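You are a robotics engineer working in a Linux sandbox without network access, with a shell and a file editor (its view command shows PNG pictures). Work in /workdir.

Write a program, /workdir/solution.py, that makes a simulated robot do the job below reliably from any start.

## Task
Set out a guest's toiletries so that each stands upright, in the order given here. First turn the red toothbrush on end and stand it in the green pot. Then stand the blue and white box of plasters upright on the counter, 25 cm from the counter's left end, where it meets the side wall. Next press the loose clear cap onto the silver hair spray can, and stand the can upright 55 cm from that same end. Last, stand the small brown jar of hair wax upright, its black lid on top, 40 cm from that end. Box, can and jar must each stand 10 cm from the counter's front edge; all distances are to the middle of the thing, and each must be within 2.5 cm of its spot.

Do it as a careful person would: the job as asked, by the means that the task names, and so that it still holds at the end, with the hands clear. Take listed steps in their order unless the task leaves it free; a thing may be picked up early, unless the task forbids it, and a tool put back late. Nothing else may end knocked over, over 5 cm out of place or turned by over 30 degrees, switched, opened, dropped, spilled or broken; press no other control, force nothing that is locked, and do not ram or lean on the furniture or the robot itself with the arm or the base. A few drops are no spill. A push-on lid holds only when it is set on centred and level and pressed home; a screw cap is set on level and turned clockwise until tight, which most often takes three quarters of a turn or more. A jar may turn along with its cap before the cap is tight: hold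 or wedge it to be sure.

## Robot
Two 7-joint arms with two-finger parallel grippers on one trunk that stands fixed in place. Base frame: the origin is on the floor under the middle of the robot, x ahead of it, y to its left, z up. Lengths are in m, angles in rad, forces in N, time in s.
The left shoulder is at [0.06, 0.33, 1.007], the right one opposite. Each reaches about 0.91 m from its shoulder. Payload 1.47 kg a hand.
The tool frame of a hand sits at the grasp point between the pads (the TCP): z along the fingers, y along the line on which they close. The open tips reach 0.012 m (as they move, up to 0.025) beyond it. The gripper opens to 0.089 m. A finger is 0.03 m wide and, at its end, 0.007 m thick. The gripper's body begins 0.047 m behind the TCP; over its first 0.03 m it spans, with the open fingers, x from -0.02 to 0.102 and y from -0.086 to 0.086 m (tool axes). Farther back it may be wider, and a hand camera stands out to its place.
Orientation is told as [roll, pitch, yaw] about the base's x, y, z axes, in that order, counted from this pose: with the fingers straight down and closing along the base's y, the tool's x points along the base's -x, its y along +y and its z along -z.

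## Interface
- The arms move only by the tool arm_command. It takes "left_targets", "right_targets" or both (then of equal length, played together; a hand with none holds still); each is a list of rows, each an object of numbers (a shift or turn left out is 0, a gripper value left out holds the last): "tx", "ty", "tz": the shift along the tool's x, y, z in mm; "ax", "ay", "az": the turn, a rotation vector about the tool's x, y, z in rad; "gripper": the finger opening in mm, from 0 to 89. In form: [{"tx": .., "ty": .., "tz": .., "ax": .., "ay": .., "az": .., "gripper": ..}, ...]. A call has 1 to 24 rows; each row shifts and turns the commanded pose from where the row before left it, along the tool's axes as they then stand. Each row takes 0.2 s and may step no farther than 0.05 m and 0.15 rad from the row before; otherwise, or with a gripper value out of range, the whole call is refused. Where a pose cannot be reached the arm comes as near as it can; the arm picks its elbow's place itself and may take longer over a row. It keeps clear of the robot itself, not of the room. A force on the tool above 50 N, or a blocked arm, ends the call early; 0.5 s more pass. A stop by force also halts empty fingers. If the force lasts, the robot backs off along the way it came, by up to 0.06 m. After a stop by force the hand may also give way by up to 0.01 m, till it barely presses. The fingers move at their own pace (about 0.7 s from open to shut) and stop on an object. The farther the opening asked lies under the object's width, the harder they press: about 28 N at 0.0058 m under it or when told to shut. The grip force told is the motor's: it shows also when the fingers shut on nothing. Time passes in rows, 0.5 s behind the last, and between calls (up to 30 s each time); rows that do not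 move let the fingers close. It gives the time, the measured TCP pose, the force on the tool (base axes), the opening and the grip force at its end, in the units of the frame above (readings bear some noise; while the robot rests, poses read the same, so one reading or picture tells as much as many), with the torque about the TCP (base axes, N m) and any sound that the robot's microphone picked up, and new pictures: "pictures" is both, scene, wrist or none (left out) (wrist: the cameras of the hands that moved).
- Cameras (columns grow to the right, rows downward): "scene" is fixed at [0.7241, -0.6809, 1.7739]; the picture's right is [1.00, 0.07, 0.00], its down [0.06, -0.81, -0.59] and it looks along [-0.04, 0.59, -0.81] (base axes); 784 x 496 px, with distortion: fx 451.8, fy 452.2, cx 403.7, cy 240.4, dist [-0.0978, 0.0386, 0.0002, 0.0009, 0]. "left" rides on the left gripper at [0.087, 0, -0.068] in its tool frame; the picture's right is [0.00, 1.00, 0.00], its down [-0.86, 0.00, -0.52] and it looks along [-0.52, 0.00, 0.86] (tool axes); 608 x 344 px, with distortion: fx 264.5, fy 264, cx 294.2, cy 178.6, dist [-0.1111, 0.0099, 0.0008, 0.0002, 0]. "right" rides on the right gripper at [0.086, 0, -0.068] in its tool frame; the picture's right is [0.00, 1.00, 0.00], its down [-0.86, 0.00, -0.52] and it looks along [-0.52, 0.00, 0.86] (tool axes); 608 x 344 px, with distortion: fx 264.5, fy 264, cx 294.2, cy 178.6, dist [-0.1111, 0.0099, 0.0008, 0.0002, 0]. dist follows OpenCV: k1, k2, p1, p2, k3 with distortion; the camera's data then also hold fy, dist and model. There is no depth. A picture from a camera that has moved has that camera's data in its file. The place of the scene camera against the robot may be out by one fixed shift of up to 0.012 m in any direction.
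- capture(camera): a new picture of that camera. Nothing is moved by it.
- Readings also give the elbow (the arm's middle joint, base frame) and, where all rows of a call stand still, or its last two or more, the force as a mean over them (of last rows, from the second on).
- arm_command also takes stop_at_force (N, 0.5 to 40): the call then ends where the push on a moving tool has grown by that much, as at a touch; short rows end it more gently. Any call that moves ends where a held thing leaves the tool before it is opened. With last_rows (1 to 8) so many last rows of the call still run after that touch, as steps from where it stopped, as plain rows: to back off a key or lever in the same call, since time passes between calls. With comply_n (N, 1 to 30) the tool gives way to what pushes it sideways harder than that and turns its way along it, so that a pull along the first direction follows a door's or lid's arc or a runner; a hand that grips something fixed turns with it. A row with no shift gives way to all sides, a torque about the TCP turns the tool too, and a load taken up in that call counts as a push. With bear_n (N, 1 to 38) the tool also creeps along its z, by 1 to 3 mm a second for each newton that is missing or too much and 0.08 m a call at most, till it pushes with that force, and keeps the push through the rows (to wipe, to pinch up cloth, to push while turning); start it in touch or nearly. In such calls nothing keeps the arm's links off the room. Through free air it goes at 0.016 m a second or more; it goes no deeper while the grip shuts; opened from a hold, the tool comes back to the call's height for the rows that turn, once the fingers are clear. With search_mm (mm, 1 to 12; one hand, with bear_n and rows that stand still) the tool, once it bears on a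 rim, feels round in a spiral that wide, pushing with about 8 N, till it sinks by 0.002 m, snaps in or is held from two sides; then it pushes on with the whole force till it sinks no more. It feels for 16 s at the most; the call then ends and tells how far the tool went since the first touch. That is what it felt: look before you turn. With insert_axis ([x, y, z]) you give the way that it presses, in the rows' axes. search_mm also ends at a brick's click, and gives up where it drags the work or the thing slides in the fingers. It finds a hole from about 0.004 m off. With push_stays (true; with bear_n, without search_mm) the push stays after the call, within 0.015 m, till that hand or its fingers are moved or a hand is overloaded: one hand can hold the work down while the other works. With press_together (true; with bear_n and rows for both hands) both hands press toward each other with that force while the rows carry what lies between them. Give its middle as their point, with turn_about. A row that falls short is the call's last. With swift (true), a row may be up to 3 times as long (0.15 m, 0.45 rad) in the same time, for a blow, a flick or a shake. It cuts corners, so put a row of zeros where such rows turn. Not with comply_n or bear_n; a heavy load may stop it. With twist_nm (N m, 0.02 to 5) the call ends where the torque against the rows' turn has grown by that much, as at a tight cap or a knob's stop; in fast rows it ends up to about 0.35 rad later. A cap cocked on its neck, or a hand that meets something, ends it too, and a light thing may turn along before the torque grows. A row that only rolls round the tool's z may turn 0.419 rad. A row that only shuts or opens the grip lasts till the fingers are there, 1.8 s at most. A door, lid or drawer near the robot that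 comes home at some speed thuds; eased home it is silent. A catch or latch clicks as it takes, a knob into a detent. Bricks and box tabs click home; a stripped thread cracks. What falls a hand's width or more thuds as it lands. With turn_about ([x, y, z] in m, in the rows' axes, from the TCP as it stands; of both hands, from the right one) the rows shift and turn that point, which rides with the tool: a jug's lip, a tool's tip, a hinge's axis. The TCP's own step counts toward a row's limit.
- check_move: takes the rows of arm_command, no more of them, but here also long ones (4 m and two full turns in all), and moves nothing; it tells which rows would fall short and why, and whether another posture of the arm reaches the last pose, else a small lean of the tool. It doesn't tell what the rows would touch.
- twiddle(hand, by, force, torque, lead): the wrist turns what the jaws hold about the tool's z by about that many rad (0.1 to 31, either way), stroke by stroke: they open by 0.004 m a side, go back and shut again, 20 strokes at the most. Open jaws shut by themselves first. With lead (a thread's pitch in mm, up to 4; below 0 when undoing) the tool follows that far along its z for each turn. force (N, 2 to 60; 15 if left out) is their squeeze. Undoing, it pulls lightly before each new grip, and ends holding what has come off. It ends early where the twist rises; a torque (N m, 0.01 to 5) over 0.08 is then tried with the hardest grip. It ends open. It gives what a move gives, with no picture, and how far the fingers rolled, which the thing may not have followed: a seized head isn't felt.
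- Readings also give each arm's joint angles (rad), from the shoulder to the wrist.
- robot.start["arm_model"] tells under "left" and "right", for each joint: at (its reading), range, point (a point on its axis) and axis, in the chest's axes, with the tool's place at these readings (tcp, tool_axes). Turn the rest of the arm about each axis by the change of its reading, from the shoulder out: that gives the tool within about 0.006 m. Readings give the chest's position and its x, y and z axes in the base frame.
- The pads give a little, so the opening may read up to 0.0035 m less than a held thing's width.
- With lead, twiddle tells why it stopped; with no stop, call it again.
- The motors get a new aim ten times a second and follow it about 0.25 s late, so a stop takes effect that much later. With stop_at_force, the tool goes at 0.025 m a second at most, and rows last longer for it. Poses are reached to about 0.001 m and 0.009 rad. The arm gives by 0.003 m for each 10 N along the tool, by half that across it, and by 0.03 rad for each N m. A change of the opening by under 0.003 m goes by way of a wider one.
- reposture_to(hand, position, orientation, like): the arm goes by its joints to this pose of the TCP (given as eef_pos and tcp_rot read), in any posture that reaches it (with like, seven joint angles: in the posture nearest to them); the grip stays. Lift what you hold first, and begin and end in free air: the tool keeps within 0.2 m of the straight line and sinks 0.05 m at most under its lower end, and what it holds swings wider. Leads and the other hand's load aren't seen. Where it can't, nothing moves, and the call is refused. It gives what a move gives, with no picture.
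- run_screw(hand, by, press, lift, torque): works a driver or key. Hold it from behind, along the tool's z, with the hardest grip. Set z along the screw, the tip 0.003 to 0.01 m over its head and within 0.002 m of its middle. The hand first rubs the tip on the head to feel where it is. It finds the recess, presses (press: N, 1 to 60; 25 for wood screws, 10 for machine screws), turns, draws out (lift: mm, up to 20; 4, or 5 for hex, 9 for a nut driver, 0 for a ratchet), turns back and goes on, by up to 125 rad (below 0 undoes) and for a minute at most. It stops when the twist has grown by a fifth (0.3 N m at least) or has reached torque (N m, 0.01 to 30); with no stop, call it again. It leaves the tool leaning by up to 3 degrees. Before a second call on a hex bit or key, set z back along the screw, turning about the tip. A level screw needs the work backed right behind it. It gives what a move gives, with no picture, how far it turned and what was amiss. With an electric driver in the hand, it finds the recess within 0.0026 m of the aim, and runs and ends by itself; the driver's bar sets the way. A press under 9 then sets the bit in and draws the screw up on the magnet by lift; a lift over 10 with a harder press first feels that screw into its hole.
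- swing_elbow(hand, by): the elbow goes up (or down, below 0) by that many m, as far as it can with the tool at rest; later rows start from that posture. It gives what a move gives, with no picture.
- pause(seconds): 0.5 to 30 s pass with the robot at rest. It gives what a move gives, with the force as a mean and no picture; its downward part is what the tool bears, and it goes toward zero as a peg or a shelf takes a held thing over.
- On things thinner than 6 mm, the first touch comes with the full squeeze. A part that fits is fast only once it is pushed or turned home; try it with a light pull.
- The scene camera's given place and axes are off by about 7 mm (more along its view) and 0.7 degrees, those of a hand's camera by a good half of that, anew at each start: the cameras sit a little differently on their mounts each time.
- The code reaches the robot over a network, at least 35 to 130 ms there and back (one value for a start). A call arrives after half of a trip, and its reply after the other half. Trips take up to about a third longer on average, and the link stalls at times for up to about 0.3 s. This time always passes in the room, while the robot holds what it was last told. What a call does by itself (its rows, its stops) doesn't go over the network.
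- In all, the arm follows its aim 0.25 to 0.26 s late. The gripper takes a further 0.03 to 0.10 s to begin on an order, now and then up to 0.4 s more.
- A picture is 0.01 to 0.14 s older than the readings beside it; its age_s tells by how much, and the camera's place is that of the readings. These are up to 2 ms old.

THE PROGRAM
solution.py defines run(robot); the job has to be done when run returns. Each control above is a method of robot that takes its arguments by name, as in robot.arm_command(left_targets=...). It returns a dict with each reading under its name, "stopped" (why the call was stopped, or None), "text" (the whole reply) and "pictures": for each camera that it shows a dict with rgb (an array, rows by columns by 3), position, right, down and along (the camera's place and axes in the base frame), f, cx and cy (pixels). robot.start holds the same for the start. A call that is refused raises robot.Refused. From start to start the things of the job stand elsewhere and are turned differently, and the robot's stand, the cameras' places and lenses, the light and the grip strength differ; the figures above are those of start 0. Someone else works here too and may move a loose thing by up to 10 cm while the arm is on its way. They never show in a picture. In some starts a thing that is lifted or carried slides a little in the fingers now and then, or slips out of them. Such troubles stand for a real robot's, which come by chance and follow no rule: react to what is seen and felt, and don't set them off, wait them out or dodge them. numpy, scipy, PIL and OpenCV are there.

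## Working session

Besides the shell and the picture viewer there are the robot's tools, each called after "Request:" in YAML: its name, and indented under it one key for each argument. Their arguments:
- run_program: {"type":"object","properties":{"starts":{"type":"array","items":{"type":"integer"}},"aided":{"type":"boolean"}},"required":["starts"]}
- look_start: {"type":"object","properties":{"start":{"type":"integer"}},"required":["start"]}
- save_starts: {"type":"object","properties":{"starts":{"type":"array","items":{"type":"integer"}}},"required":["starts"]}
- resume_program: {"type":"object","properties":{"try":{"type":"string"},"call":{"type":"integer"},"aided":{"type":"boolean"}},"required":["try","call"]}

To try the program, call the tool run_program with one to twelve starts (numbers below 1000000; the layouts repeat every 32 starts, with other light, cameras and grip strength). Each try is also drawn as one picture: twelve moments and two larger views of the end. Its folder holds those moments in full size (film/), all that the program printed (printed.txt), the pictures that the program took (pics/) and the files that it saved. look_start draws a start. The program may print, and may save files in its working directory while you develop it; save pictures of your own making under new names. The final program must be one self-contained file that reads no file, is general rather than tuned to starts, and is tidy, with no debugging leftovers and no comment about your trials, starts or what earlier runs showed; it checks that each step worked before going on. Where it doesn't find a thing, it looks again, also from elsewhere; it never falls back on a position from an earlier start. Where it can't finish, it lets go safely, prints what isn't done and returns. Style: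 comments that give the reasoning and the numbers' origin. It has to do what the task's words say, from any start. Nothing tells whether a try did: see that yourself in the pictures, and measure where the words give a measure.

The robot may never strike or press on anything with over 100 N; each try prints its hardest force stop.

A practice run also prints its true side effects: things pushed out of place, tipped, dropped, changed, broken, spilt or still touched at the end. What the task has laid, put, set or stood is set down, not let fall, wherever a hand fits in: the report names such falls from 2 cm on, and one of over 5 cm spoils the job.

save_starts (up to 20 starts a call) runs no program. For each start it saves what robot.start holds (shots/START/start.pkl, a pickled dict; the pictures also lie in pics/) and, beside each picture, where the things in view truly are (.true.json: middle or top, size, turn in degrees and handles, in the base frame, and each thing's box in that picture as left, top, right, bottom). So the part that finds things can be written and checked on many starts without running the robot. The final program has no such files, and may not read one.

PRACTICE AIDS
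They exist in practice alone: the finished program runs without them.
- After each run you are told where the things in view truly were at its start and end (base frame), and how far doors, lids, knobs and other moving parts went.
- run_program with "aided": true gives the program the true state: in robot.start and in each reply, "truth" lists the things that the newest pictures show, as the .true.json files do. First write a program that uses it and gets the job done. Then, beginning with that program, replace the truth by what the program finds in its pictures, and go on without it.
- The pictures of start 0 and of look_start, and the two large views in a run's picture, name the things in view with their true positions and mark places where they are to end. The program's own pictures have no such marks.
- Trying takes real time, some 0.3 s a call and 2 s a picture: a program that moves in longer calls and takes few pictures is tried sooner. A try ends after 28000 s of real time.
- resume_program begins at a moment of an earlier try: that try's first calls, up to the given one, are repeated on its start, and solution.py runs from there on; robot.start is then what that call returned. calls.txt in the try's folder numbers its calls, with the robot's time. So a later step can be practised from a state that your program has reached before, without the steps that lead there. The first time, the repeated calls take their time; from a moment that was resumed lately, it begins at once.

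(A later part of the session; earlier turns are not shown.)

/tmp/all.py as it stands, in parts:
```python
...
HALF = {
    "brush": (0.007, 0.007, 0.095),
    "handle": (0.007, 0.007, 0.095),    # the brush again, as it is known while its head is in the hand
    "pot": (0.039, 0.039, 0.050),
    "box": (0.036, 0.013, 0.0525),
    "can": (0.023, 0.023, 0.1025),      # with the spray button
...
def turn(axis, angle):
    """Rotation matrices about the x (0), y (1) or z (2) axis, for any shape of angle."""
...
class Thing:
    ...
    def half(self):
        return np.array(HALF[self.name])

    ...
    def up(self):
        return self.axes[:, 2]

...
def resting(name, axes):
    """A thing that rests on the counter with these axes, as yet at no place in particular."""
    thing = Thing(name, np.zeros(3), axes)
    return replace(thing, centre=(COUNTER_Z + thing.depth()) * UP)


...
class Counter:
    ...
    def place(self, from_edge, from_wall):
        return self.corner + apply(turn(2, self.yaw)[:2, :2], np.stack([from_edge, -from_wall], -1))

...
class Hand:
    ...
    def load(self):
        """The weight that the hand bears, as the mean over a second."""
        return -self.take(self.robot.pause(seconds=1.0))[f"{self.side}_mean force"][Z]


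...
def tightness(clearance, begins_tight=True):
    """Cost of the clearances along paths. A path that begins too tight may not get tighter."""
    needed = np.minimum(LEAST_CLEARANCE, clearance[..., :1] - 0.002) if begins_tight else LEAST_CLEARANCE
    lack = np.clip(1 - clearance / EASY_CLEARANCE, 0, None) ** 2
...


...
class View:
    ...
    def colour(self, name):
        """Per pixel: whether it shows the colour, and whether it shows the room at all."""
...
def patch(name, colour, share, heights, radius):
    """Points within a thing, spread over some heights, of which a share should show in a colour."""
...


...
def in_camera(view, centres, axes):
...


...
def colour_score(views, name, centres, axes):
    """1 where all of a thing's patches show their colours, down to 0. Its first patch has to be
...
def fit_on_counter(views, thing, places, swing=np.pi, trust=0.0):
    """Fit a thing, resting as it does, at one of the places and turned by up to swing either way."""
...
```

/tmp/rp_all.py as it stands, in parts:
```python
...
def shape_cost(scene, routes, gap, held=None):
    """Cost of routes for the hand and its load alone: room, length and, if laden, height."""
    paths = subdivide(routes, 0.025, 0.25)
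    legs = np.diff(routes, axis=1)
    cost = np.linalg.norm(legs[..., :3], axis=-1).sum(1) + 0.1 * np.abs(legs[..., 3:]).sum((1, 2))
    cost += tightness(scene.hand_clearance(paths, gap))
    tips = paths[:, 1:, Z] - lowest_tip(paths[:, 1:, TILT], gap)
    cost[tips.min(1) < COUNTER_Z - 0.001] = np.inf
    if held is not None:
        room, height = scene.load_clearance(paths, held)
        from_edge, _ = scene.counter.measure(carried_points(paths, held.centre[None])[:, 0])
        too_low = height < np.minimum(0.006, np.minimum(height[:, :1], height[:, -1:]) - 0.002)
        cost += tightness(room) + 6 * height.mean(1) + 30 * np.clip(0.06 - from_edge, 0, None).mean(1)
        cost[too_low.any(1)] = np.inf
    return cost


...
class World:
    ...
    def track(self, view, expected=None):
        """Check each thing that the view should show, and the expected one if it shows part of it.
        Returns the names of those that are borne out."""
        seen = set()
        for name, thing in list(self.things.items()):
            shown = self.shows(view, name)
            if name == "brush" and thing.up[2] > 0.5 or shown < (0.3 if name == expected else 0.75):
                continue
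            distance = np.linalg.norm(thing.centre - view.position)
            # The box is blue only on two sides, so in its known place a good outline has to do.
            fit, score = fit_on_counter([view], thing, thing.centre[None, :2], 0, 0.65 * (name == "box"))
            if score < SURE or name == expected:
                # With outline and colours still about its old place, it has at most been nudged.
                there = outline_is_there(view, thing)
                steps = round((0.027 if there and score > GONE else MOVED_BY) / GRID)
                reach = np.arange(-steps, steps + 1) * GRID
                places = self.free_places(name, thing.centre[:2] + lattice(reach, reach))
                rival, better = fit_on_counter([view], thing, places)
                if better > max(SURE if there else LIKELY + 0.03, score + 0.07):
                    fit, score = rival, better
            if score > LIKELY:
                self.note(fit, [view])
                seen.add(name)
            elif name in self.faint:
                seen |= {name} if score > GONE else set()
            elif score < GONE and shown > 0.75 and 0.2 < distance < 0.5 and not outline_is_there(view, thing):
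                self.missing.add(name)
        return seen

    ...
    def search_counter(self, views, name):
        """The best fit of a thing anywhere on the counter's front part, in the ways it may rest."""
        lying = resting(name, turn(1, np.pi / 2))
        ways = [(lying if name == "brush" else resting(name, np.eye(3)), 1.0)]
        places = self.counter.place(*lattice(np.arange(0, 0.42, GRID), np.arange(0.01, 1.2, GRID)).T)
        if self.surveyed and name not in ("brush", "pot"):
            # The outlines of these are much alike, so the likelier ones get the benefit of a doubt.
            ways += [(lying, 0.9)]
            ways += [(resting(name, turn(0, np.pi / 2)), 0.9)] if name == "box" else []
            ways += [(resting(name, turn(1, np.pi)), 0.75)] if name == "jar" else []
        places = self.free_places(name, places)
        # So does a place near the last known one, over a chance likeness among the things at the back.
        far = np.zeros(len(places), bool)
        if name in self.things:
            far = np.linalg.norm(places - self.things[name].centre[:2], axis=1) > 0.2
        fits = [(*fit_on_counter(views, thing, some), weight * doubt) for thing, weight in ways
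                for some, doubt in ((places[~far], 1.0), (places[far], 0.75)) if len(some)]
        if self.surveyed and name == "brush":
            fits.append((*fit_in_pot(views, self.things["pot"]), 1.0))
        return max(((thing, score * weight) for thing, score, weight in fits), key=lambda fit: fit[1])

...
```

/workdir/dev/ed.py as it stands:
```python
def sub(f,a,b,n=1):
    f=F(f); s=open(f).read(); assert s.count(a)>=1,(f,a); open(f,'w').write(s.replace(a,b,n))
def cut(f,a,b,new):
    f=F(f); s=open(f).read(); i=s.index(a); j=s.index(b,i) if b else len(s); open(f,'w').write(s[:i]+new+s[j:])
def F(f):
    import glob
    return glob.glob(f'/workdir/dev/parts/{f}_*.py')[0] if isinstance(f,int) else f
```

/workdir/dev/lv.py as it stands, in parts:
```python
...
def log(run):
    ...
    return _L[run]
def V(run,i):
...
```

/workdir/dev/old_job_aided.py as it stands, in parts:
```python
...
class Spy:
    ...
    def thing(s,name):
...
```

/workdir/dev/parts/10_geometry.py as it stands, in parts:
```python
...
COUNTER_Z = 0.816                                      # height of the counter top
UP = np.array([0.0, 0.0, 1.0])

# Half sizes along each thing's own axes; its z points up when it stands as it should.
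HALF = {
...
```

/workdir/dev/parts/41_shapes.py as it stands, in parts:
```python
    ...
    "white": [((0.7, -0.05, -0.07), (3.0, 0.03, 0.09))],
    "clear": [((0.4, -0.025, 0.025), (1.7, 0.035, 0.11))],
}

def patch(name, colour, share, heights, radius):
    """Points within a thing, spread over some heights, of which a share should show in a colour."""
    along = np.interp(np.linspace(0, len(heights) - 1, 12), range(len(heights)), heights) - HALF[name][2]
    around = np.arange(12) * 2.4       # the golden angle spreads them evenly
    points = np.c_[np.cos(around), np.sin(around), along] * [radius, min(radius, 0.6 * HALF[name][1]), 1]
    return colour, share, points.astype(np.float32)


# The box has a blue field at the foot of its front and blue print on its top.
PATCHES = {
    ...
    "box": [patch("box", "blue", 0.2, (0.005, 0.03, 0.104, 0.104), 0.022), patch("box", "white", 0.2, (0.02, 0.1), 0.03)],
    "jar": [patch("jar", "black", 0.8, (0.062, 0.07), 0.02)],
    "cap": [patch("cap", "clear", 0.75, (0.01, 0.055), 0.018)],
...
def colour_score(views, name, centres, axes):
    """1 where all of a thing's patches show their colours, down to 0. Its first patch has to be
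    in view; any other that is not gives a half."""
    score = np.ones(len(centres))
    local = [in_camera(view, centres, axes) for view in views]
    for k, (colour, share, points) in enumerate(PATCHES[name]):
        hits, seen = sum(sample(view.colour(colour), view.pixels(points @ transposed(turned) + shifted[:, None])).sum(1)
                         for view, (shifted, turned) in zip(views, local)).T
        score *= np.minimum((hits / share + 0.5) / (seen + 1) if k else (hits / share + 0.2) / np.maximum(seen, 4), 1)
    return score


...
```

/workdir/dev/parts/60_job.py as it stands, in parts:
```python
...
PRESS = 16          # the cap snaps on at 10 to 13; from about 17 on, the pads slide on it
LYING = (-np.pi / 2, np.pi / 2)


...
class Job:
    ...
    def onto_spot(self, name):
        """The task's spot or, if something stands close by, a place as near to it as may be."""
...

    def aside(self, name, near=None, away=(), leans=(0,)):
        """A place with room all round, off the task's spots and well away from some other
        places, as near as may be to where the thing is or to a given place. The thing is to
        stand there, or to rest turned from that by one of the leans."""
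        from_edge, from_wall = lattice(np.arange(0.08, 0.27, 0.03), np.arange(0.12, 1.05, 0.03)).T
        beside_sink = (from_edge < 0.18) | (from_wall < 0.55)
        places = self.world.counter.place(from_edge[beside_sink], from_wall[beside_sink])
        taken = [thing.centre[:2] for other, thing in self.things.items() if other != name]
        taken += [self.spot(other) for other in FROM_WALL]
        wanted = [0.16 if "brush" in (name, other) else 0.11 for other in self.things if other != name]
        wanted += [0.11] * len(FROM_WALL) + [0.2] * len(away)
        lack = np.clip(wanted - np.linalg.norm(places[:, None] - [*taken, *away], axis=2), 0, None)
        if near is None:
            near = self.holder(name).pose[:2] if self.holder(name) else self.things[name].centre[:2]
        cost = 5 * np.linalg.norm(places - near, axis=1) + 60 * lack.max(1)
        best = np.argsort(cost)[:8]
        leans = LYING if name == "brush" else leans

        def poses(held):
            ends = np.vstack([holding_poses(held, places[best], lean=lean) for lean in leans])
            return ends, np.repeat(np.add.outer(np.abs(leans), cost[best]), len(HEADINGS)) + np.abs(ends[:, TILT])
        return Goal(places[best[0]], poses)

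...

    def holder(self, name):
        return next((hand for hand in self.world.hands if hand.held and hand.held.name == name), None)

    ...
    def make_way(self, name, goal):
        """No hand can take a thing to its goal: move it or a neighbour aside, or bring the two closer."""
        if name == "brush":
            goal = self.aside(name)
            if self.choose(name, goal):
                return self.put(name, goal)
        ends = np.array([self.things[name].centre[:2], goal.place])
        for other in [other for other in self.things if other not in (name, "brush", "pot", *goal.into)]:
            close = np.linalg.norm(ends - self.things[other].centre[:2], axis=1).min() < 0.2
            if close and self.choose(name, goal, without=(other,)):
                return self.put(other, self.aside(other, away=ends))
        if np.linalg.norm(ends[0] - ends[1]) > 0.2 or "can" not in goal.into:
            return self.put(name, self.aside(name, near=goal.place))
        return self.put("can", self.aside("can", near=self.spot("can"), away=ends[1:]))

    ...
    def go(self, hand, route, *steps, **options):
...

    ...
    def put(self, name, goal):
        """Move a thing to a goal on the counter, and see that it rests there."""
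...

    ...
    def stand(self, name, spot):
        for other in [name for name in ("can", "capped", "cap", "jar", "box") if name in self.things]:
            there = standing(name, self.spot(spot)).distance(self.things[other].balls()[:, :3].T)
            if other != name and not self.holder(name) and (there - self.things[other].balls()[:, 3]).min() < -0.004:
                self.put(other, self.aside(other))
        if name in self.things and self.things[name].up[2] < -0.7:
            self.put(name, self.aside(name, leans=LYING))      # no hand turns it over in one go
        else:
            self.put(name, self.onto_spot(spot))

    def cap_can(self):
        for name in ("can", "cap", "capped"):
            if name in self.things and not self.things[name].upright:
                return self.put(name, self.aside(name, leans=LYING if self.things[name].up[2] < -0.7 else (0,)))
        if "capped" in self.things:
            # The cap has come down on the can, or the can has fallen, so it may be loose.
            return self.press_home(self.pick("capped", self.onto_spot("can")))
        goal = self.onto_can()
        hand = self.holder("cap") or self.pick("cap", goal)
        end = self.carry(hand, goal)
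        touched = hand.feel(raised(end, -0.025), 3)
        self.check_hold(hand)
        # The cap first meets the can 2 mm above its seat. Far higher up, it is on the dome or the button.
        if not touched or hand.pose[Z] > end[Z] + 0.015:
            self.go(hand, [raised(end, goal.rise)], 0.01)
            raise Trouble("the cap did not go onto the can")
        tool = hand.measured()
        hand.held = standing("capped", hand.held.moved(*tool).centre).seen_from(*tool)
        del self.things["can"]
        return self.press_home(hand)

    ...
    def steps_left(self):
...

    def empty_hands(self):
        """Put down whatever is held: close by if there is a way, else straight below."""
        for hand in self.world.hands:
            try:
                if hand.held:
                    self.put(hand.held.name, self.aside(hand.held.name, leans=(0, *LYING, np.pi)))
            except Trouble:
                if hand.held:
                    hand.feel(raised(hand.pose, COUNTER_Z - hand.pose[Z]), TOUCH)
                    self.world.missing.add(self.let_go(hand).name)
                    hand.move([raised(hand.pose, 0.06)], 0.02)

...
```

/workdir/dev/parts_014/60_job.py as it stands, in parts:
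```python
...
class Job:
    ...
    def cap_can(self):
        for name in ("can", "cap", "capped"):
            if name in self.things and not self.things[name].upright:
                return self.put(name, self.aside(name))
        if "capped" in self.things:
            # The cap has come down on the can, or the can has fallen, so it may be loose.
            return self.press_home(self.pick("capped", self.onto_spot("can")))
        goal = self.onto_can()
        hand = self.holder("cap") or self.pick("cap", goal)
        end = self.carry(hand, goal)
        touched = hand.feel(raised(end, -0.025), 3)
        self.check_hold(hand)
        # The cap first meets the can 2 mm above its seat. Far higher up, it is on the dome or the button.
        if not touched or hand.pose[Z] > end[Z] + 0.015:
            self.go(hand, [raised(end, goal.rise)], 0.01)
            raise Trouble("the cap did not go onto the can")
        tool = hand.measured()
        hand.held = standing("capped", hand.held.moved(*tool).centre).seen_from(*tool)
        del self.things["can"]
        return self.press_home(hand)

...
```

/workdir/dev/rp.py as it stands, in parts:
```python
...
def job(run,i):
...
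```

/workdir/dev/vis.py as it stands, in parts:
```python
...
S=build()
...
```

View /tmp/v.png

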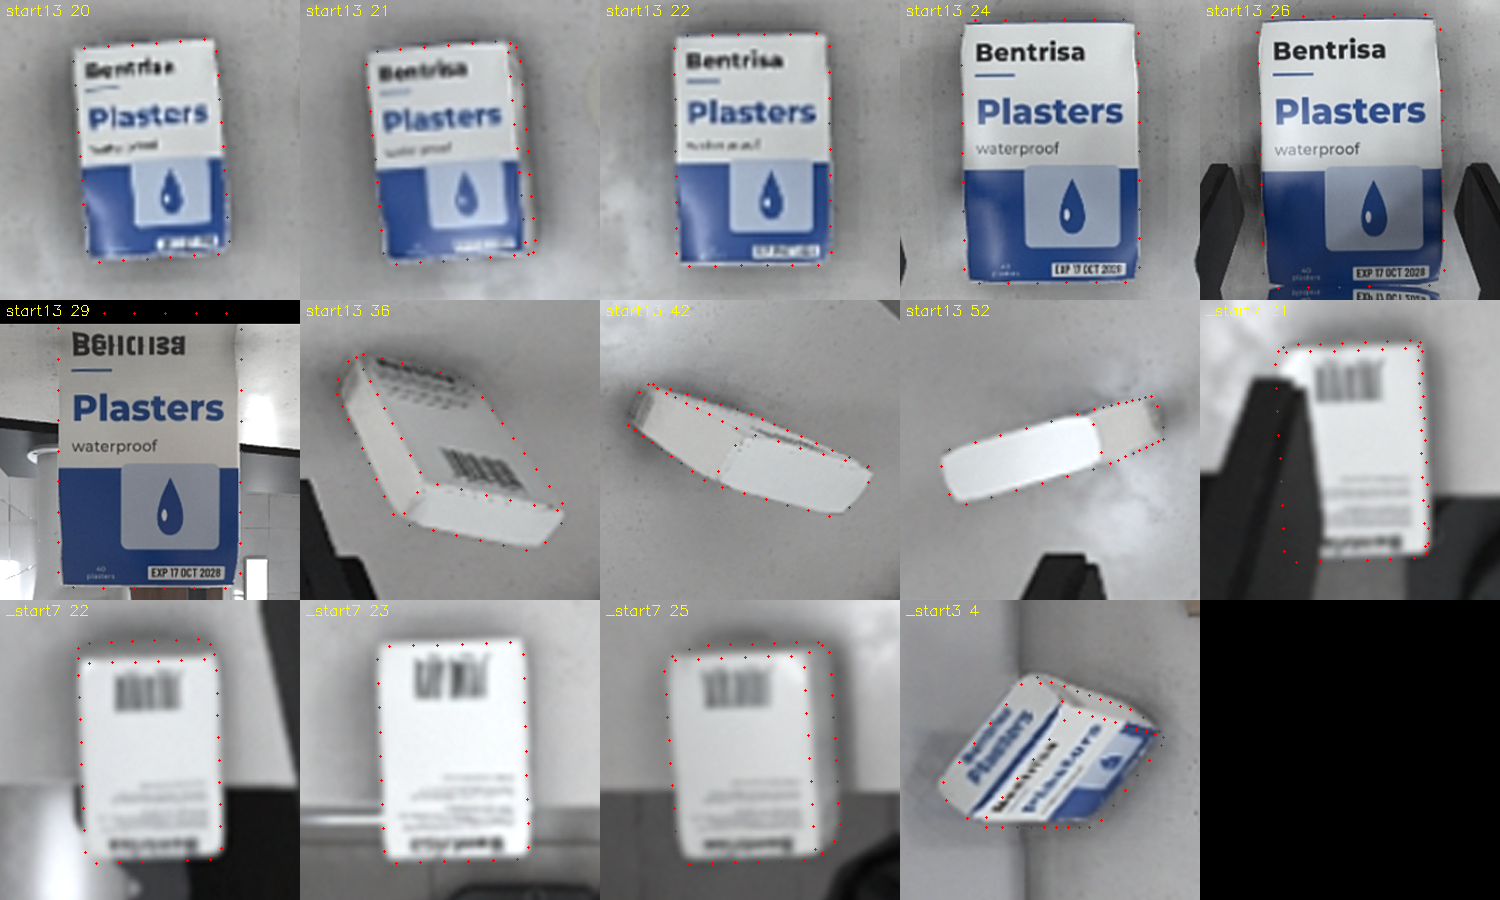

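```bash
cd /workdir/dev; export OMP_NUM_THREADS=1 OPENBLAS_NUM_THREADS=1; python - <<'E'
import pickle
L=pickle.load(open('../runs/020_start1/log.pkl','rb'))
for i in range(47,55): print(i,L[i]['n'],L[i]['cam'],L[i]['truth']['hair spray cap'],'hair spray cap' in L[i]['fresh'])
E
python lv.py 020_start1:49,50,51,52; sed -n '133,143p' ../runs/020_start1/calls.txt | cut -c1-200
```

```text
47 128 left {'name': 'hair spray cap', 'centre': [0.478, 0.062, 0.842], 'size': [0.052, 0.052, 0.06], 'yaw': 68.0, 'tilt': 90, 'foot_top_z': [0.811, 0.873]} True
48 129 right {'name': 'hair spray cap', 'centre': [0.478, 0.062, 0.842], 'size': [0.052, 0.052, 0.06], 'yaw': 68.0, 'tilt': 90, 'foot_top_z': [0.811, 0.873]} True
49 132 left {'name': 'hair spray cap', 'centre': [0.478, 0.062, 0.842], 'size': [0.052, 0.052, 0.06], 'yaw': 68.0, 'tilt': 90, 'foot_top_z': [0.811, 0.873]} True
50 139 left {'name': 'hair spray cap', 'centre': [0.583, 0.089, 0.884], 'size': [0.052, 0.052, 0.06], 'yaw': -175.0, 'tilt': 81, 'foot_top_z': [0.846, 0.922]} True
51 140 right {'name': 'hair spray cap', 'centre': [0.583, 0.089, 0.884], 'size': [0.052, 0.052, 0.06], 'yaw': -175.0, 'tilt': 81, 'foot_top_z': [0.846, 0.922]} True
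52 144 left {'name': 'hair spray cap', 'centre': [0.574, 0.103, 0.842], 'size': [0.052, 0.052, 0.06], 'yaw': -180.0, 'tilt': 90, 'foot_top_z': [0.806, 0.878]} True
53 145 right {'name': 'hair spray cap', 'centre': [0.574, 0.103, 0.842], 'size': [0.052, 0.052, 0.06], 'yaw': -180.0, 'tilt': 90, 'foot_top_z': [0.806, 0.878]} True
54 147 right {'name': 'hair spray cap', 'centre': [0.574, 0.103, 0.842], 'size': [0.052, 0.052, 0.06], 'yaw': -180.0, 'tilt': 90, 'foot_top_z': [0.806, 0.878]} True
133 313.7 s arm_command
134 315.4 s arm_command
135 317.4 s arm_command
136 322.9 s arm_command
137 325.2 s arm_command
138 327.4 s arm_command
139 327.5 s capture
140 327.7 s capture
141 330.2 s arm_command
142 331.2 s arm_command
143 333.0 s arm_command
```

View /tmp/v.png

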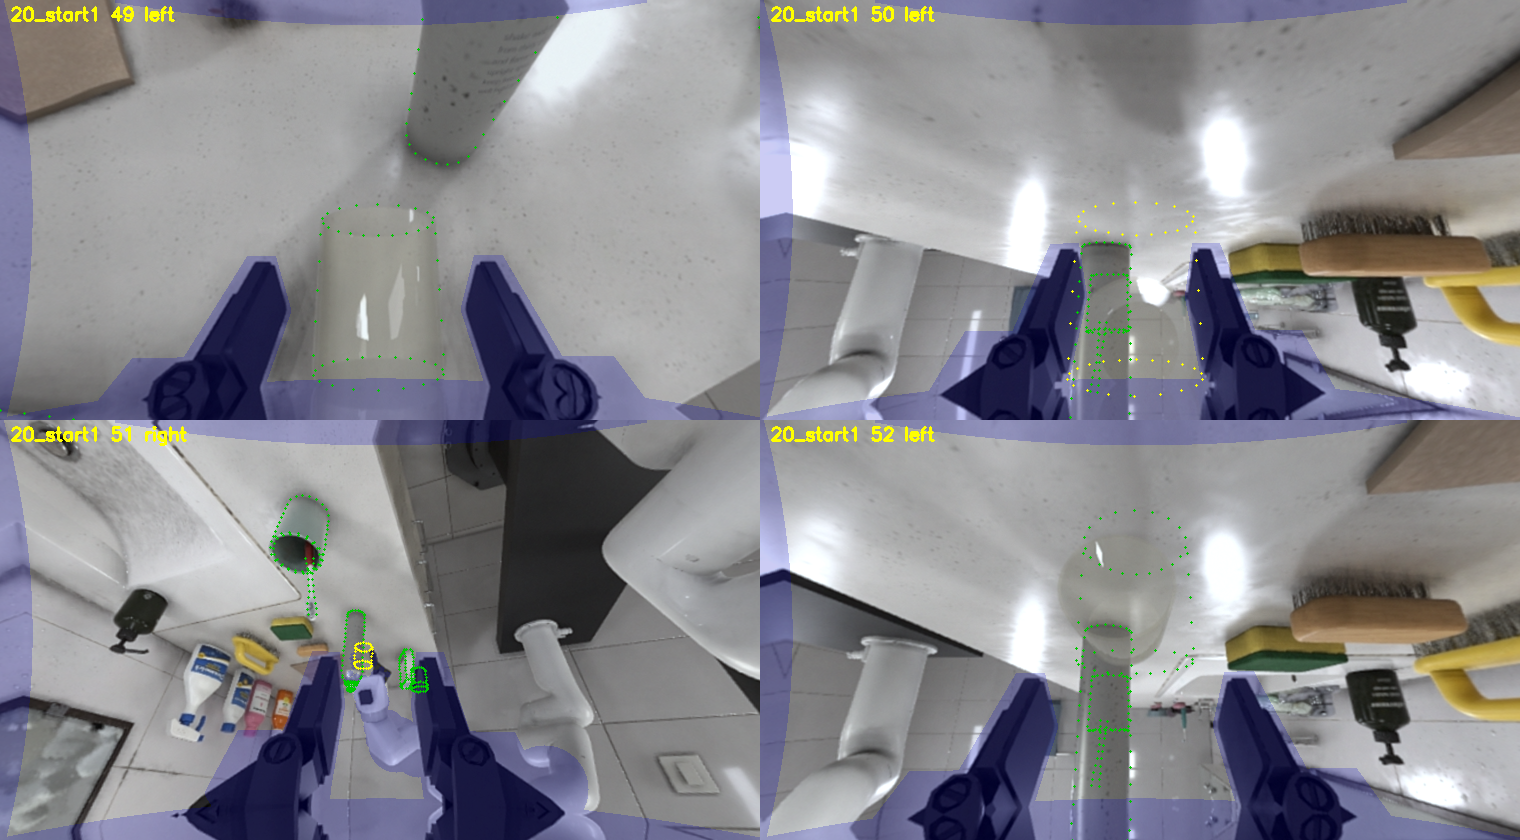

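```bash
cd /workdir/dev; export OMP_NUM_THREADS=1 OPENBLAS_NUM_THREADS=1; python - <<'E'
from ed import *
sub(41,'''    "clear": [''','''    "bright": [((1.12, -0.05, -0.07), (3.0, 0.03, 0.09))],
    "grey": [((0.1, -0.05, -0.07), (1.05, 0.03, 0.09))],
    "clear": [''')
sub(41,'''def patch(name, colour, share, heights, radius):
    """Points within a thing, spread over some heights, of which a share should show in a colour."""''','''def patch(name, colour, share, heights, radius, face=0):
    """Points within a thing, or on its front (1) or back (-1) face, spread over some heights,
    of which a share should show in a colour."""''')
sub(41,'''    return colour, share, points.astype(np.float32)
''','''    if face:
        points[:, 1] = face * HALF[name][1]
    return colour, share, points.astype(np.float32)
''')
sub(41,'''# The box has a blue field at the foot of its front and blue print on its top.''','''# The box has a blue field at the foot of its front, a bar code at the foot of its back and
# blue print on its top.''')
sub(41,'''    "jar": [patch("jar", "black"''','''    "box, face up": [patch("box", "blue", 0.9, (0.008, 0.04), 0.025, 1), patch("box", "white", 0.6, (0.08, 0.1), 0.025, 1)],
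    "box, face down": [patch("box", "bright", 0.9, (0.035, 0.06), 0.025, -1), patch("box", "grey", 0.7, (0.014, 0.024), 0.012, -1)],
    "jar": [patch("jar", "black"''')
sub(41,'''    local = [in_camera(view, centres, axes) for view in views]
''','''    local = [in_camera(view, centres, axes) for view in views]
    if name == "box" and abs(axes[0, 2, 1]) > 0.9:
        name = "box, face up" if axes[0, 2, 1] > 0 else "box, face down"
''')
sub(50,'''[(resting(name, turn(0, np.pi / 2)), 0.9)] if name == "box" else []''','''[(resting(name, turn(0, lean)), 0.9) for lean in LYING if name == "box"]''')
sub(50,'''            # The box is blue only on two sides, so in its known place a good outline has to do.
            fit, score = fit_on_counter([view], thing, thing.centre[None, :2], 0, 0.65 * (name == "box"))
''','''            # A fallen box may hide its colours, so in its known place a good outline has to do.
            trust = 0.65 * (name == "box" and not thing.upright)
            fit, score = fit_on_counter([view], thing, thing.centre[None, :2], 0, trust)
''')
sub(60,'''LYING = (-np.pi / 2, np.pi / 2)
''','')
sub(10,'''UP = np.array([0.0, 0.0, 1.0])
''','''UP = np.array([0.0, 0.0, 1.0])
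LYING = (-np.pi / 2, np.pi / 2)                        # turns that lay a standing thing down
''')
# aside chooses the leans itself
sub(60,'''    def aside(self, name, near=None, away=(), leans=(0,)):
        """A place with room all round, off the task's spots and well away from some other
        places, as near as may be to where the thing is or to a given place. The thing is to
        stand there, or to rest turned from that by one of the leans."""''','''    def aside(self, name, near=None, away=(), any_way_up=False):
        """A place with room all round, off the task's spots and well away from some other
        places, as near as may be to where the thing is or to a given place."""''')
sub(60,'''        leans = LYING if name == "brush" else leans
''','''        leans = (0, *LYING, np.pi) if any_way_up else (0,)
        # The brush cannot stand, and no hand turns a thing over in one go.
        if name == "brush" or self.upside_down(name):
            leans = LYING
''')
sub(60,'''    def holder(self, name):''','''    def upside_down(self, name):
        return name in self.things and self.things[name].up[2] < -0.7

    def holder(self, name):''')
sub(60,'''        if name in self.things and self.things[name].up[2] < -0.7:
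            self.put(name, self.aside(name, leans=LYING))      # no hand turns it over in one go
        else:
            self.put(name, self.onto_spot(spot))
''','''        self.put(name, self.aside(name) if self.upside_down(name) else self.onto_spot(spot))
''')
sub(60,'''self.aside(name, leans=LYING if self.things[name].up[2] < -0.7 else (0,)))''','''self.aside(name))''')
sub(60,'''leans=(0, *LYING, np.pi)))''','''any_way_up=True))''')
sub(60,'''                return self.put(other, self.aside(other, away=ends))
''','''                steps = len(self.steps_left())
                self.put(other, self.aside(other, away=ends))
                if len(self.steps_left()) > steps:
                    # The neighbour is to go back to its spot next, so this one has to leave first.
                    self.put(name, self.aside(name))
                return None
''')
sub(30,'''        cost += tightness(room) + 6 * height.mean(1) + 30 * np.clip(0.06 - from_edge, 0, None).mean(1)
''','''        # Should it slip out, it is to fall from low down and to topple onto the counter, not off it.
        cost += tightness(room) + 6 * height.mean(1) + 30 * np.clip(0.03 + held.half[2] - from_edge, 0, None).mean(1)
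''')
E
cat > t_lie3.py <<'E'
from lv import *
import rp,time
for run,pairs in (('020_start13',((20,21),(21,22))),('020_start7',((20,21),(21,22),(22,23),(23,24),(24,25)))):
  for idx in pairs:
    vs=[V(run,i) for i in idx]; j=rp.job(run,idx[1]); w=j.world; w.surveyed=True; w.missing={'box'}
    t0=time.time(); th,s=w.search_counter(vs,'box'); print(run,idx,round(s,2),np.round(th.centre,3),np.round(th.up,2),np.round(th.axes[2,1]),vs[0].e['truth']['box of plasters']['centre'],round(time.time()-t0,1))
    fl=np.array([th.axes,S.turn(2,np.pi)@th.axes]); print('   colour, flipped',S.colour_score(vs,'box',np.array([th.centre]*2),fl))
E
python t_lie3.py
```

```text
020_start13 (20, 21) 0.38 [0.558 0.328 0.829] [1.   0.07 0.  ] 1.0 [0.557, 0.328, 0.829] 8.7
   colour, flipped [1.         0.00948922]
020_start13 (21, 22) 0.4 [0.558 0.328 0.829] [1.   0.08 0.  ] 1.0 [0.557, 0.328, 0.829] 8.1
   colour, flipped [1.         0.00936082]
020_start7 (20, 21) 0.45 [0.461 0.172 0.829] [-1.   -0.03  0.  ] -1.0 [0.46, 0.173, 0.829] 8.4
   colour, flipped [1.         0.04199475]
020_start7 (21, 22) 0.47 [0.462 0.172 0.829] [-1.   -0.04  0.  ] -1.0 [0.46, 0.173, 0.829] 8.2
   colour, flipped [1.         0.02059202]
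020_start7 (22, 23) 0.52 [0.462 0.173 0.829] [-1.   -0.04  0.  ] -1.0 [0.46, 0.173, 0.829] 8.0
   colour, flipped [1.   0.02]
020_start7 (23, 24) 0.5 [0.462 0.172 0.829] [-1.   -0.04  0.  ] -1.0 [0.46, 0.173, 0.829] 8.0
   colour, flipped [1.         0.03846154]
020_start7 (24, 25) 0.41 [0.463 0.172 0.829] [-1.   -0.04  0.  ] -1.0 [0.46, 0.173, 0.829] 7.7
   colour, flipped [1.         0.52134615]
```

```bash
cd /workdir/dev; cat build.sh; wc -l parts/*; cat parts/10_geometry.py parts/20_arm.py
```

```text
#!/bin/bash
# usage: build.sh [dev]
cd /workdir/dev
python - "$@" <<'PY'
import glob,sys
src='\n\n\n'.join(open(f).read().strip('\n') for f in sorted(glob.glob('parts/[1-6]*.py')))+'\n'
if len(sys.argv)>1: src+=open('spy.py').read()+''.join(open(f).read() for f in sys.argv[2:])
compile(src,'solution.py','exec'); open('/workdir/solution.py','w').write(src); print(len(src.splitlines()),'lines')
PY
  199 parts/10_geometry.py
  223 parts/20_arm.py
  322 parts/30_plan.py
  154 parts/40_view.py
  275 parts/41_shapes.py
  252 parts/50_world.py
  461 parts/60_job.py
 1886 total
"""Set out a guest's toiletries: toothbrush, box of plasters, hair spray, hair wax."""
from dataclasses import dataclass, replace
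from itertools import product

import cv2
import numpy as np
from scipy.spatial.transform import Rotation

# ---------------------------------------------------------------------------
# The job and the things (metres, radians, newtons; base frame)
# ---------------------------------------------------------------------------

FROM_EDGE = 0.10                                       # from the task
FROM_WALL = {"box": 0.25, "can": 0.55, "jar": 0.40}    # from the task
COUNTER_Z = 0.816                                      # height of the counter top
UP = np.array([0.0, 0.0, 1.0])
LYING = (-np.pi / 2, np.pi / 2)                        # turns that lay a standing thing down

# Half sizes along each thing's own axes; its z points up when it stands as it should.
HALF = {
    "brush": (0.007, 0.007, 0.095),
    "handle": (0.007, 0.007, 0.095),    # the brush again, as it is known while its head is in the hand
    "pot": (0.039, 0.039, 0.050),
    "box": (0.036, 0.013, 0.0525),
    "can": (0.023, 0.023, 0.1025),      # with the spray button
    "capped": (0.026, 0.026, 0.1055),   # the can with its cap on
    "cap": (0.026, 0.026, 0.030),
    "jar": (0.028, 0.028, 0.036),       # with the lid
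}
POT_FLOOR = 0.006     # thickness of the pot's bottom
CAP_SEAT = 0.151      # height of the cap's rim over the can's foot once it is home


def unit(v):
    return v / np.maximum(np.linalg.norm(v, axis=-1, keepdims=True), 1e-12)


def wrap(angle):
    return (angle + np.pi) % (2 * np.pi) - np.pi


def turn(axis, angle):
    """Rotation matrices about the x (0), y (1) or z (2) axis, for any shape of angle."""
    angle = np.asarray(angle, float)
    i, j = (axis + 1) % 3, (axis + 2) % 3
    out = np.zeros(angle.shape + (3, 3))
    out[..., axis, axis] = 1
    out[..., i, i] = out[..., j, j] = np.cos(angle)
    out[..., j, i] = np.sin(angle)
    out[..., i, j] = -np.sin(angle)
    return out


def apply(rot, v):
    return (rot @ np.asarray(v, float)[..., None])[..., 0]


def transposed(rot):
    return np.swapaxes(rot, -1, -2)


# A hand's pose is [x, y, z, heading, tilt, roll]. With the fingers straight down, the
# heading is the side on which the camera rides. A tilt swings the fingers toward the
# heading and leaves the closing line level; a roll leans the hand along that line.
X, Y, Z, HEADING, TILT, ROLL = range(6)


def tool_axes(pose):
    pose = np.asarray(pose, float)
    return (turn(2, pose[..., HEADING]) @ turn(0, pose[..., ROLL]) @ turn(1, -pose[..., TILT])
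            @ np.diag([1.0, -1.0, -1.0]))


def pose_from(position, axes, heading_near):
    """The inverse of tool_axes; of the equal headings, the one nearest to heading_near."""
    heading, roll, pitch = Rotation.from_matrix(axes @ np.diag([1.0, -1.0, -1.0])).as_euler("ZXY")
    return np.r_[position, heading_near + wrap(heading - heading_near), -pitch, roll]


def lattice(*ranges):
    return np.stack(np.meshgrid(*ranges, indexing="ij"), -1).reshape(-1, len(ranges))


def raised(pose, by):
    return pose + np.multiply.outer(by, [0, 0, 1, 0, 0, 0])


@dataclass
class Thing:
    """A thing's middle and axes: in the base frame or, while it is held, in the tool's."""
    name: str
    centre: np.ndarray
    axes: np.ndarray

    @property
    def half(self):
        return np.array(HALF[self.name])

    @property
    def up(self):
        return self.axes[:, 2]

    @property
    def upright(self):
        return self.up[2] > 0.95

    def moved(self, position, axes):
        return replace(self, centre=position + axes @ self.centre, axes=axes @ self.axes)

    def seen_from(self, position, axes):
        return replace(self, centre=axes.T @ (self.centre - position), axes=axes.T @ self.axes)

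    def depth(self):
        """How far the lowest point lies under the middle."""
        down = np.abs(self.axes[2])
        if self.name == "box":
            return down @ self.half
        return np.hypot(down[0], down[1]) * self.half[0] + down[2] * self.half[2]

    def distance(self, points):
        """Signed distance of points (3, ...) from the thing, taken as a block or a cylinder."""
        local = np.tensordot(self.axes.T.astype(points.dtype), points, 1)
        x, y, z = (np.abs(row - shift) for row, shift in zip(local, (self.centre @ self.axes).tolist()))
        a, b, c = HALF[self.name]
        if self.name == "box":
            return block_distance(block_distance(x - a, y - b), z - c)
        return block_distance(np.sqrt(x * x + y * y) - a, z - c)

    def balls(self):
        """Balls (x, y, z, radius) that fill the thing, for the clearance while it is carried."""
        a, radius, c = self.half
        along = np.linspace(-1, 1, int(c / 0.015) + 2) * (c - radius)
        across = np.linspace(-1, 1, 4) * (a - radius) if self.name == "box" else [0.0]
        balls = [(x, 0, z, radius) for x in across for z in along]
        if self.name == "box":
            balls += [(x * a, y * radius, z * c, 0) for x, y, z in product((-1, 1), repeat=3)]
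        else:
            balls += [(radius * np.cos(k), radius * np.sin(k), z, 0)
                      for k in np.arange(6) * np.pi / 3 for z in (-c, c)]
        balls = np.array(balls)
        return np.c_[self.centre + balls[:, :3] @ self.axes.T, balls[:, 3]]


def block_distance(a, b):
    """Signed distance from a corner, given how far points lie outside its two faces."""
    return np.where((a > 0) & (b > 0), np.sqrt(a * a + b * b), np.maximum(a, b))


def standing(name, xy, yaw=0.0):
    return Thing(name, np.r_[xy[0], xy[1], COUNTER_Z + HALF[name][2]], turn(2, yaw))


def resting(name, axes):
    """A thing that rests on the counter with these axes, as yet at no place in particular."""
    thing = Thing(name, np.zeros(3), axes)
    return replace(thing, centre=(COUNTER_Z + thing.depth()) * UP)


def settled(thing):
    """A thing that is let go on the counter comes to rest on its lowest side."""
    k = np.argmax(np.abs(thing.axes[2]))
    righting, _ = Rotation.align_vectors([UP], [thing.axes[:, k] * np.sign(thing.axes[2, k])])
    return resting(thing.name, righting.as_matrix() @ thing.axes).moved(thing.centre * [1, 1, 0], np.eye(3))


@dataclass
class Counter:
    """The front left corner of the counter top and the way its depth runs."""
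    corner: np.ndarray
    yaw: float

    def place(self, from_edge, from_wall):
        return self.corner + apply(turn(2, self.yaw)[:2, :2], np.stack([from_edge, -from_wall], -1))

    def measure(self, points):
        """Distances of points (2 or 3, ...) from the front edge and from the side wall."""
        x, y = points[0] - float(self.corner[0]), points[1] - float(self.corner[1])
        cos, sin = float(np.cos(self.yaw)), float(np.sin(self.yaw))
        return cos * x + sin * y, sin * x - cos * y

    def top_distance(self, points):
        """Distance from the top; the margin of 0.03 in front takes in the cupboard handles."""
        from_edge, _ = self.measure(points)
        return block_distance(-0.03 - from_edge, points[2] - COUNTER_Z)

    def room_distance(self, points):
        """Distance from the side wall and from the rows of other things at the back."""
        from_edge, from_wall = self.measure(points)
        height = points[2] - COUNTER_Z
        nearest = from_wall
        # Their front (from the edge), their two ends (from the wall) and their height: nail brush
        # and sponge; scrubbing brush; bottles, soap and tap; the back wall.
        for front, left, right, top in ((0.315, 0.36, 0.58, 0.04), (0.46, 0, 0.58, 0.10),
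                                        (0.52, 0, 2.0, 0.32), (0.62, 0, 2.0, 2.0)):
            beside = np.maximum(front - from_edge, np.abs(from_wall - (left + right) / 2) - (right - left) / 2)
            nearest = np.minimum(nearest, block_distance(beside, height - top))
        return nearest


# ---------------------------------------------------------------------------
# The arms: a model to plan with, and the means to move
# ---------------------------------------------------------------------------

OPEN = 0.089
FINGER_HALF_WIDTH = 0.015
FINGER_BALLS = 16       # the first so many balls of hand_balls are the fingers


def tip_reach(gap):
    """How far the tips reach beyond the TCP; they move on an arc as the fingers shut."""
    return np.interp(gap, [0.0, 0.04, 0.065, OPEN], [0.0245, 0.024, 0.020, 0.012])


def lowest_tip(tilt, gap):
    """How far the lowest corner of the fingers lies under the TCP."""
    return tip_reach(gap) * np.cos(tilt) + FINGER_HALF_WIDTH * np.abs(np.sin(tilt))


def hand_balls(gap):
    """Balls (x, y, z, radius) in the tool frame that cover the hand, measured on the gripper."""
    tip, inner = tip_reach(gap), gap / 2
    knuckle_y, knuckle_z = 0.054 + 0.36 * gap, -0.056 - (0.024 - tip)
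    balls = [(x, s * (inner + r), tip - back, r) for s in (-1, 1) for x in (-0.009, 0.009)
             for back, r in ((0.004, 0.005), (0.017, 0.0075), (0.030, 0.0075), (0.043, 0.0075))]
    for s in (-1, 1):
        balls += [(0, s * (knuckle_y - 0.009), knuckle_z, 0.011),
                  (0, s * (knuckle_y + inner) / 2, (knuckle_z + tip - 0.045) / 2, 0.011),
                  (-0.010, s * 0.040, -0.060, 0.014), (0.018, s * 0.040, -0.060, 0.014),
                  (0.004, s * 0.024, -0.076, 0.029), (0, s * 0.018, -0.108, 0.035),
                  (0, s * 0.016, -0.136, 0.038)]
    balls += [(0, 0, z, 0.044) for z in (-0.17, -0.21, -0.25)]
    balls += [(0.093, 0, -0.080, 0.022), (0.060, 0, -0.108, 0.012)]   # the camera and its strut
    balls += [(-0.038, 0, -0.100, 0.027)]                             # the block opposite it
    return np.array(balls)


class Arm:
    """Kinematics from robot.start["arm_model"], for many postures at once."""

    # The links as balls: between which joints, how far along, how far aside along the elbow's
    # axis, radius. The elbow's housing reaches 0.11 to the side; the rest is a margin.
    LINKS = np.array([(3, 3, 0.0, 0.05, 0.087), (3, 3, 0.0, -0.05, 0.087), (3, 5, 0.3, 0, 0.075), (3, 5, 0.55, 0, 0.065),
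                      (3, 5, 0.8, 0, 0.065), (5, 5, 0.0, 0, 0.080), (5, 6, 0.4, 0, 0.055)])

    def __init__(self, model, chest_position, chest_axes):
        chest = np.array(chest_axes).T
        self.zero = np.array(model["at"])
        self.limits = np.array(model["range"])
        self.points = np.array(model["point"] + [model["tcp"]]) @ chest.T + chest_position
        self.axes = unit(np.array(model["axis"]) @ chest.T)
        self.tool = chest @ np.array(model["tool_axes"]).T
        self.skew = np.array([np.cross(np.eye(3), axis) for axis in self.axes])

    def forward(self, joints):
        """Joint points followed by the TCP, joint axes, and the tool's axes."""
        rot = np.broadcast_to(np.eye(3), (len(joints), 3, 3))
        points, axes = [np.broadcast_to(self.points[0], (len(joints), 3))], []
        for i, skew in enumerate(self.skew):
            angle = (joints[:, i] - self.zero[i])[:, None, None]
            axes.append(rot @ self.axes[i])
            rot = rot @ (np.eye(3) + np.sin(angle) * skew + (1 - np.cos(angle)) * (skew @ skew))
            points.append(points[-1] + rot @ (self.points[i + 1] - self.points[i]))
        return np.stack(points, 1), np.stack(axes, 1), rot @ self.tool

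    def link_balls(self, points):
        shoulder, upper, elbow = (points[..., k, :] for k in (0, 2, 3))
        axis = unit(np.cross(upper - shoulder, elbow - upper))
        centres = [points[..., int(a), :] * (1 - along) + points[..., int(b), :] * along + aside * axis
                   for a, b, along, aside, _ in self.LINKS]
        return np.stack(centres, -2), self.LINKS[:, 4]

    def follow(self, joints, paths):
        """Postures along paths of poses. The robot takes the least joint motion at each step,
        and so does this. Returns postures, joint points and the miss at each step."""
        joints = np.broadcast_to(joints, (len(paths), 7))
        postures, all_points, misses = [], [], []
        points, axes, rot = self.forward(joints)
        for poses in np.swapaxes(paths, 0, 1):
            wanted = tool_axes(poses)
            for last in (False, False, True):
                off = wanted @ transposed(rot)
                error = np.c_[poses[:, :3] - points[:, 7],
                              (off - transposed(off))[:, [2, 0, 1], [1, 2, 0]] / 2]
                if last:
                    break
                jac = np.concatenate([np.cross(axes, points[:, 7:] - points[:, :7]), axes], 2)
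                gram = transposed(jac) @ jac + 1e-5 * np.eye(6)
                joints = joints + np.clip((jac @ np.linalg.solve(gram, error[..., None]))[..., 0], -0.5, 0.5)
                points, axes, rot = self.forward(joints)
            postures.append(joints)
            all_points.append(points)
            misses.append(np.linalg.norm(error * [1, 1, 1, 0.2, 0.2, 0.2], axis=1))
        return np.stack(postures, 1), np.stack(all_points, 1), np.stack(misses, 1)


def subdivide(routes, step, angle):
    """Poses along routes (..., waypoints, 6), in steps no longer than step and angle."""
    pieces = [routes[..., :1, :]]
    for k in range(routes.shape[-2] - 1):
        begin, leg = routes[..., k:k + 1, :], routes[..., k + 1:k + 2, :] - routes[..., k:k + 1, :]
        # The three angles' axes are at right angles or nearly so.
        count = max(np.linalg.norm(leg[..., :3], axis=-1).max() / step,
                    np.linalg.norm(leg[..., 3:], axis=-1).max() / angle)
        count = int(np.ceil(count - 1e-6))
        pieces.append(begin + leg * (np.arange(1, count + 1) / max(count, 1))[:, None])
    return np.concatenate(pieces, -2)


class Hand:
    """One arm of the robot, moved through poses."""

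    def __init__(self, robot, side, readings):
        self.robot, self.side, self.readings = robot, side, readings
        self.arm = Arm(robot.start["arm_model"][side], readings["chest position"], readings["chest axes"])
        self.shoulder = self.arm.points[0]
        self.pose = pose_from(*self.measured(), np.pi)   # the commanded pose, which rows build on
        self.held = None        # the thing between the fingers, in the tool frame
        self.width = 0.0        # the opening at which the fingers took hold of it
        self.mount = None       # the camera's place, once it is calibrated

    def read(self, what):
        return np.array(self.readings[f"{self.side}_{what}"])

    def measured(self):
        """Position and axes of the tool as read."""
        axes = Rotation.from_euler("xyz", self.read("tcp_rot")).as_matrix() @ np.diag([-1.0, 1.0, -1.0])
        return self.read("eef_pos"), axes

    @property
    def joints(self):
        return self.read("joint angles")

    @property
    def gap(self):
        return float(self.read("finger_gap"))

    def balls(self):
        """Centres and radii of balls that cover the arm and the hand as they stand."""
        position, axes = self.measured()
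        links, radii = self.arm.link_balls(self.arm.forward(self.joints[None])[0][0])
        hand = hand_balls(self.gap)
        return np.vstack([links, position + hand[:, :3] @ axes.T]), np.r_[radii, hand[:, 3]]

    def take(self, reply):
        self.readings.update(reply)
        return reply

    def command(self, rows, **options):
        return self.take(self.robot.arm_command(**{f"{self.side}_targets": rows}, **options))

    def move(self, route, step=0.04, angle=0.13, **options):
        """Go through the route's poses. Returns why the robot stopped early, or None."""
        route = np.vstack([self.pose, route])
        path = subdivide(route, step, angle)
        if len(path) == 1:
            return None
        # The arm comes to rest the nearer to its aim the shorter the last rows are.
        if np.linalg.norm(path[-1, :3] - path[-2, :3]) > 0.004:
            path = np.vstack([path[:-1], path[-2] + np.outer([0.6, 0.87, 0.97, 1], path[-1] - path[-2])])
        for first in range(0, len(path) - 1, 24):
            stopped = self.play(path[first:first + 25], **options)
            position, axes = self.measured()
            line = subdivide(path[first:first + 25], 0.0002, 0.005)
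            nearest = line[np.argmin(np.linalg.norm(line[:, :3] - position, axis=1)
                                     + 0.02 * np.linalg.norm(tool_axes(line) - axes, axis=(1, 2)))]
            reached = pose_from(position, axes, nearest[HEADING])
            if stopped:
                # After a touch that was asked for, the robot's commanded pose lies on the rows'
                # line, as far along as the tool got. After any other stop it is the measured one.
                self.pose = nearest if "as much as was asked" in stopped else reached
                if "left the tool" in stopped:
                    self.grip(0)    # the opening then tells whether anything is still held
                return stopped.split(";")[0]
            # Under a push of 16 N the arm may give by 15 mm; more means that the pose is out of reach.
            if np.linalg.norm((reached - self.pose) * [1, 1, 1, 0.2, 0.2, 0.2]) > 0.025:
                self.play(subdivide(np.array([self.pose, reached]), 0.04, 0.13)[:25])
                return "the arm fell short"
        return None

    def play(self, path, **options):
        """One call's worth of poses, the first of them the commanded pose as it stands."""
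        axes = tool_axes(path)
        shifts = apply(transposed(axes[:-1]), np.diff(path[:, :3], axis=0)) * 1000
        turns = Rotation.from_matrix(transposed(axes[:-1]) @ axes[1:]).as_rotvec()
        rows = [dict(zip(("tx", "ty", "tz", "ax", "ay", "az"), row)) for row in np.c_[shifts, turns].tolist()]
        self.pose = path[-1]
        return self.command(rows, **options)["stopped"]

    def usual_posture(self):
        """Joints 1 and 3 drift apart as the arm works, and its elbow then swings out, on the left
        toward the wall. The wrist may get bent the other way, in which it reaches less."""
        joints = self.joints
        joints[[0, 2]] = (joints[0] + joints[2]) / 2 + np.array([-0.15, 0.15])
        if joints[5] < 0:
            joints[4:] = wrap(joints[4] + np.pi), -joints[5], wrap(joints[6] + np.pi)
        return joints

    @property
    def twisted(self):
        return np.abs(self.usual_posture() - self.joints).max() > 0.3

    def straighten(self):
        """Come back to the same pose in the usual posture."""
        try:
            self.take(self.robot.reposture_to(hand=self.side, position=self.read("eef_pos").tolist(),
                                              orientation=self.read("tcp_rot").tolist(),
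                                              like=self.usual_posture().tolist()))
        except self.robot.Refused:
            return
        self.pose = pose_from(*self.measured(), self.pose[HEADING])

    def feel(self, pose, force, step=0.004):
        """Go slowly toward a pose until the tool meets something. True if it did."""
        stopped = self.move([pose], step, stop_at_force=force)
        return stopped is not None and "force" in stopped

    def grip(self, gap):
        self.command([{"gripper": float(np.clip(gap, 0, OPEN)) * 1000}])

    def load(self):
        """The weight that the hand bears, as the mean over a second."""
        return -self.take(self.robot.pause(seconds=1.0))[f"{self.side}_mean force"][Z]
```

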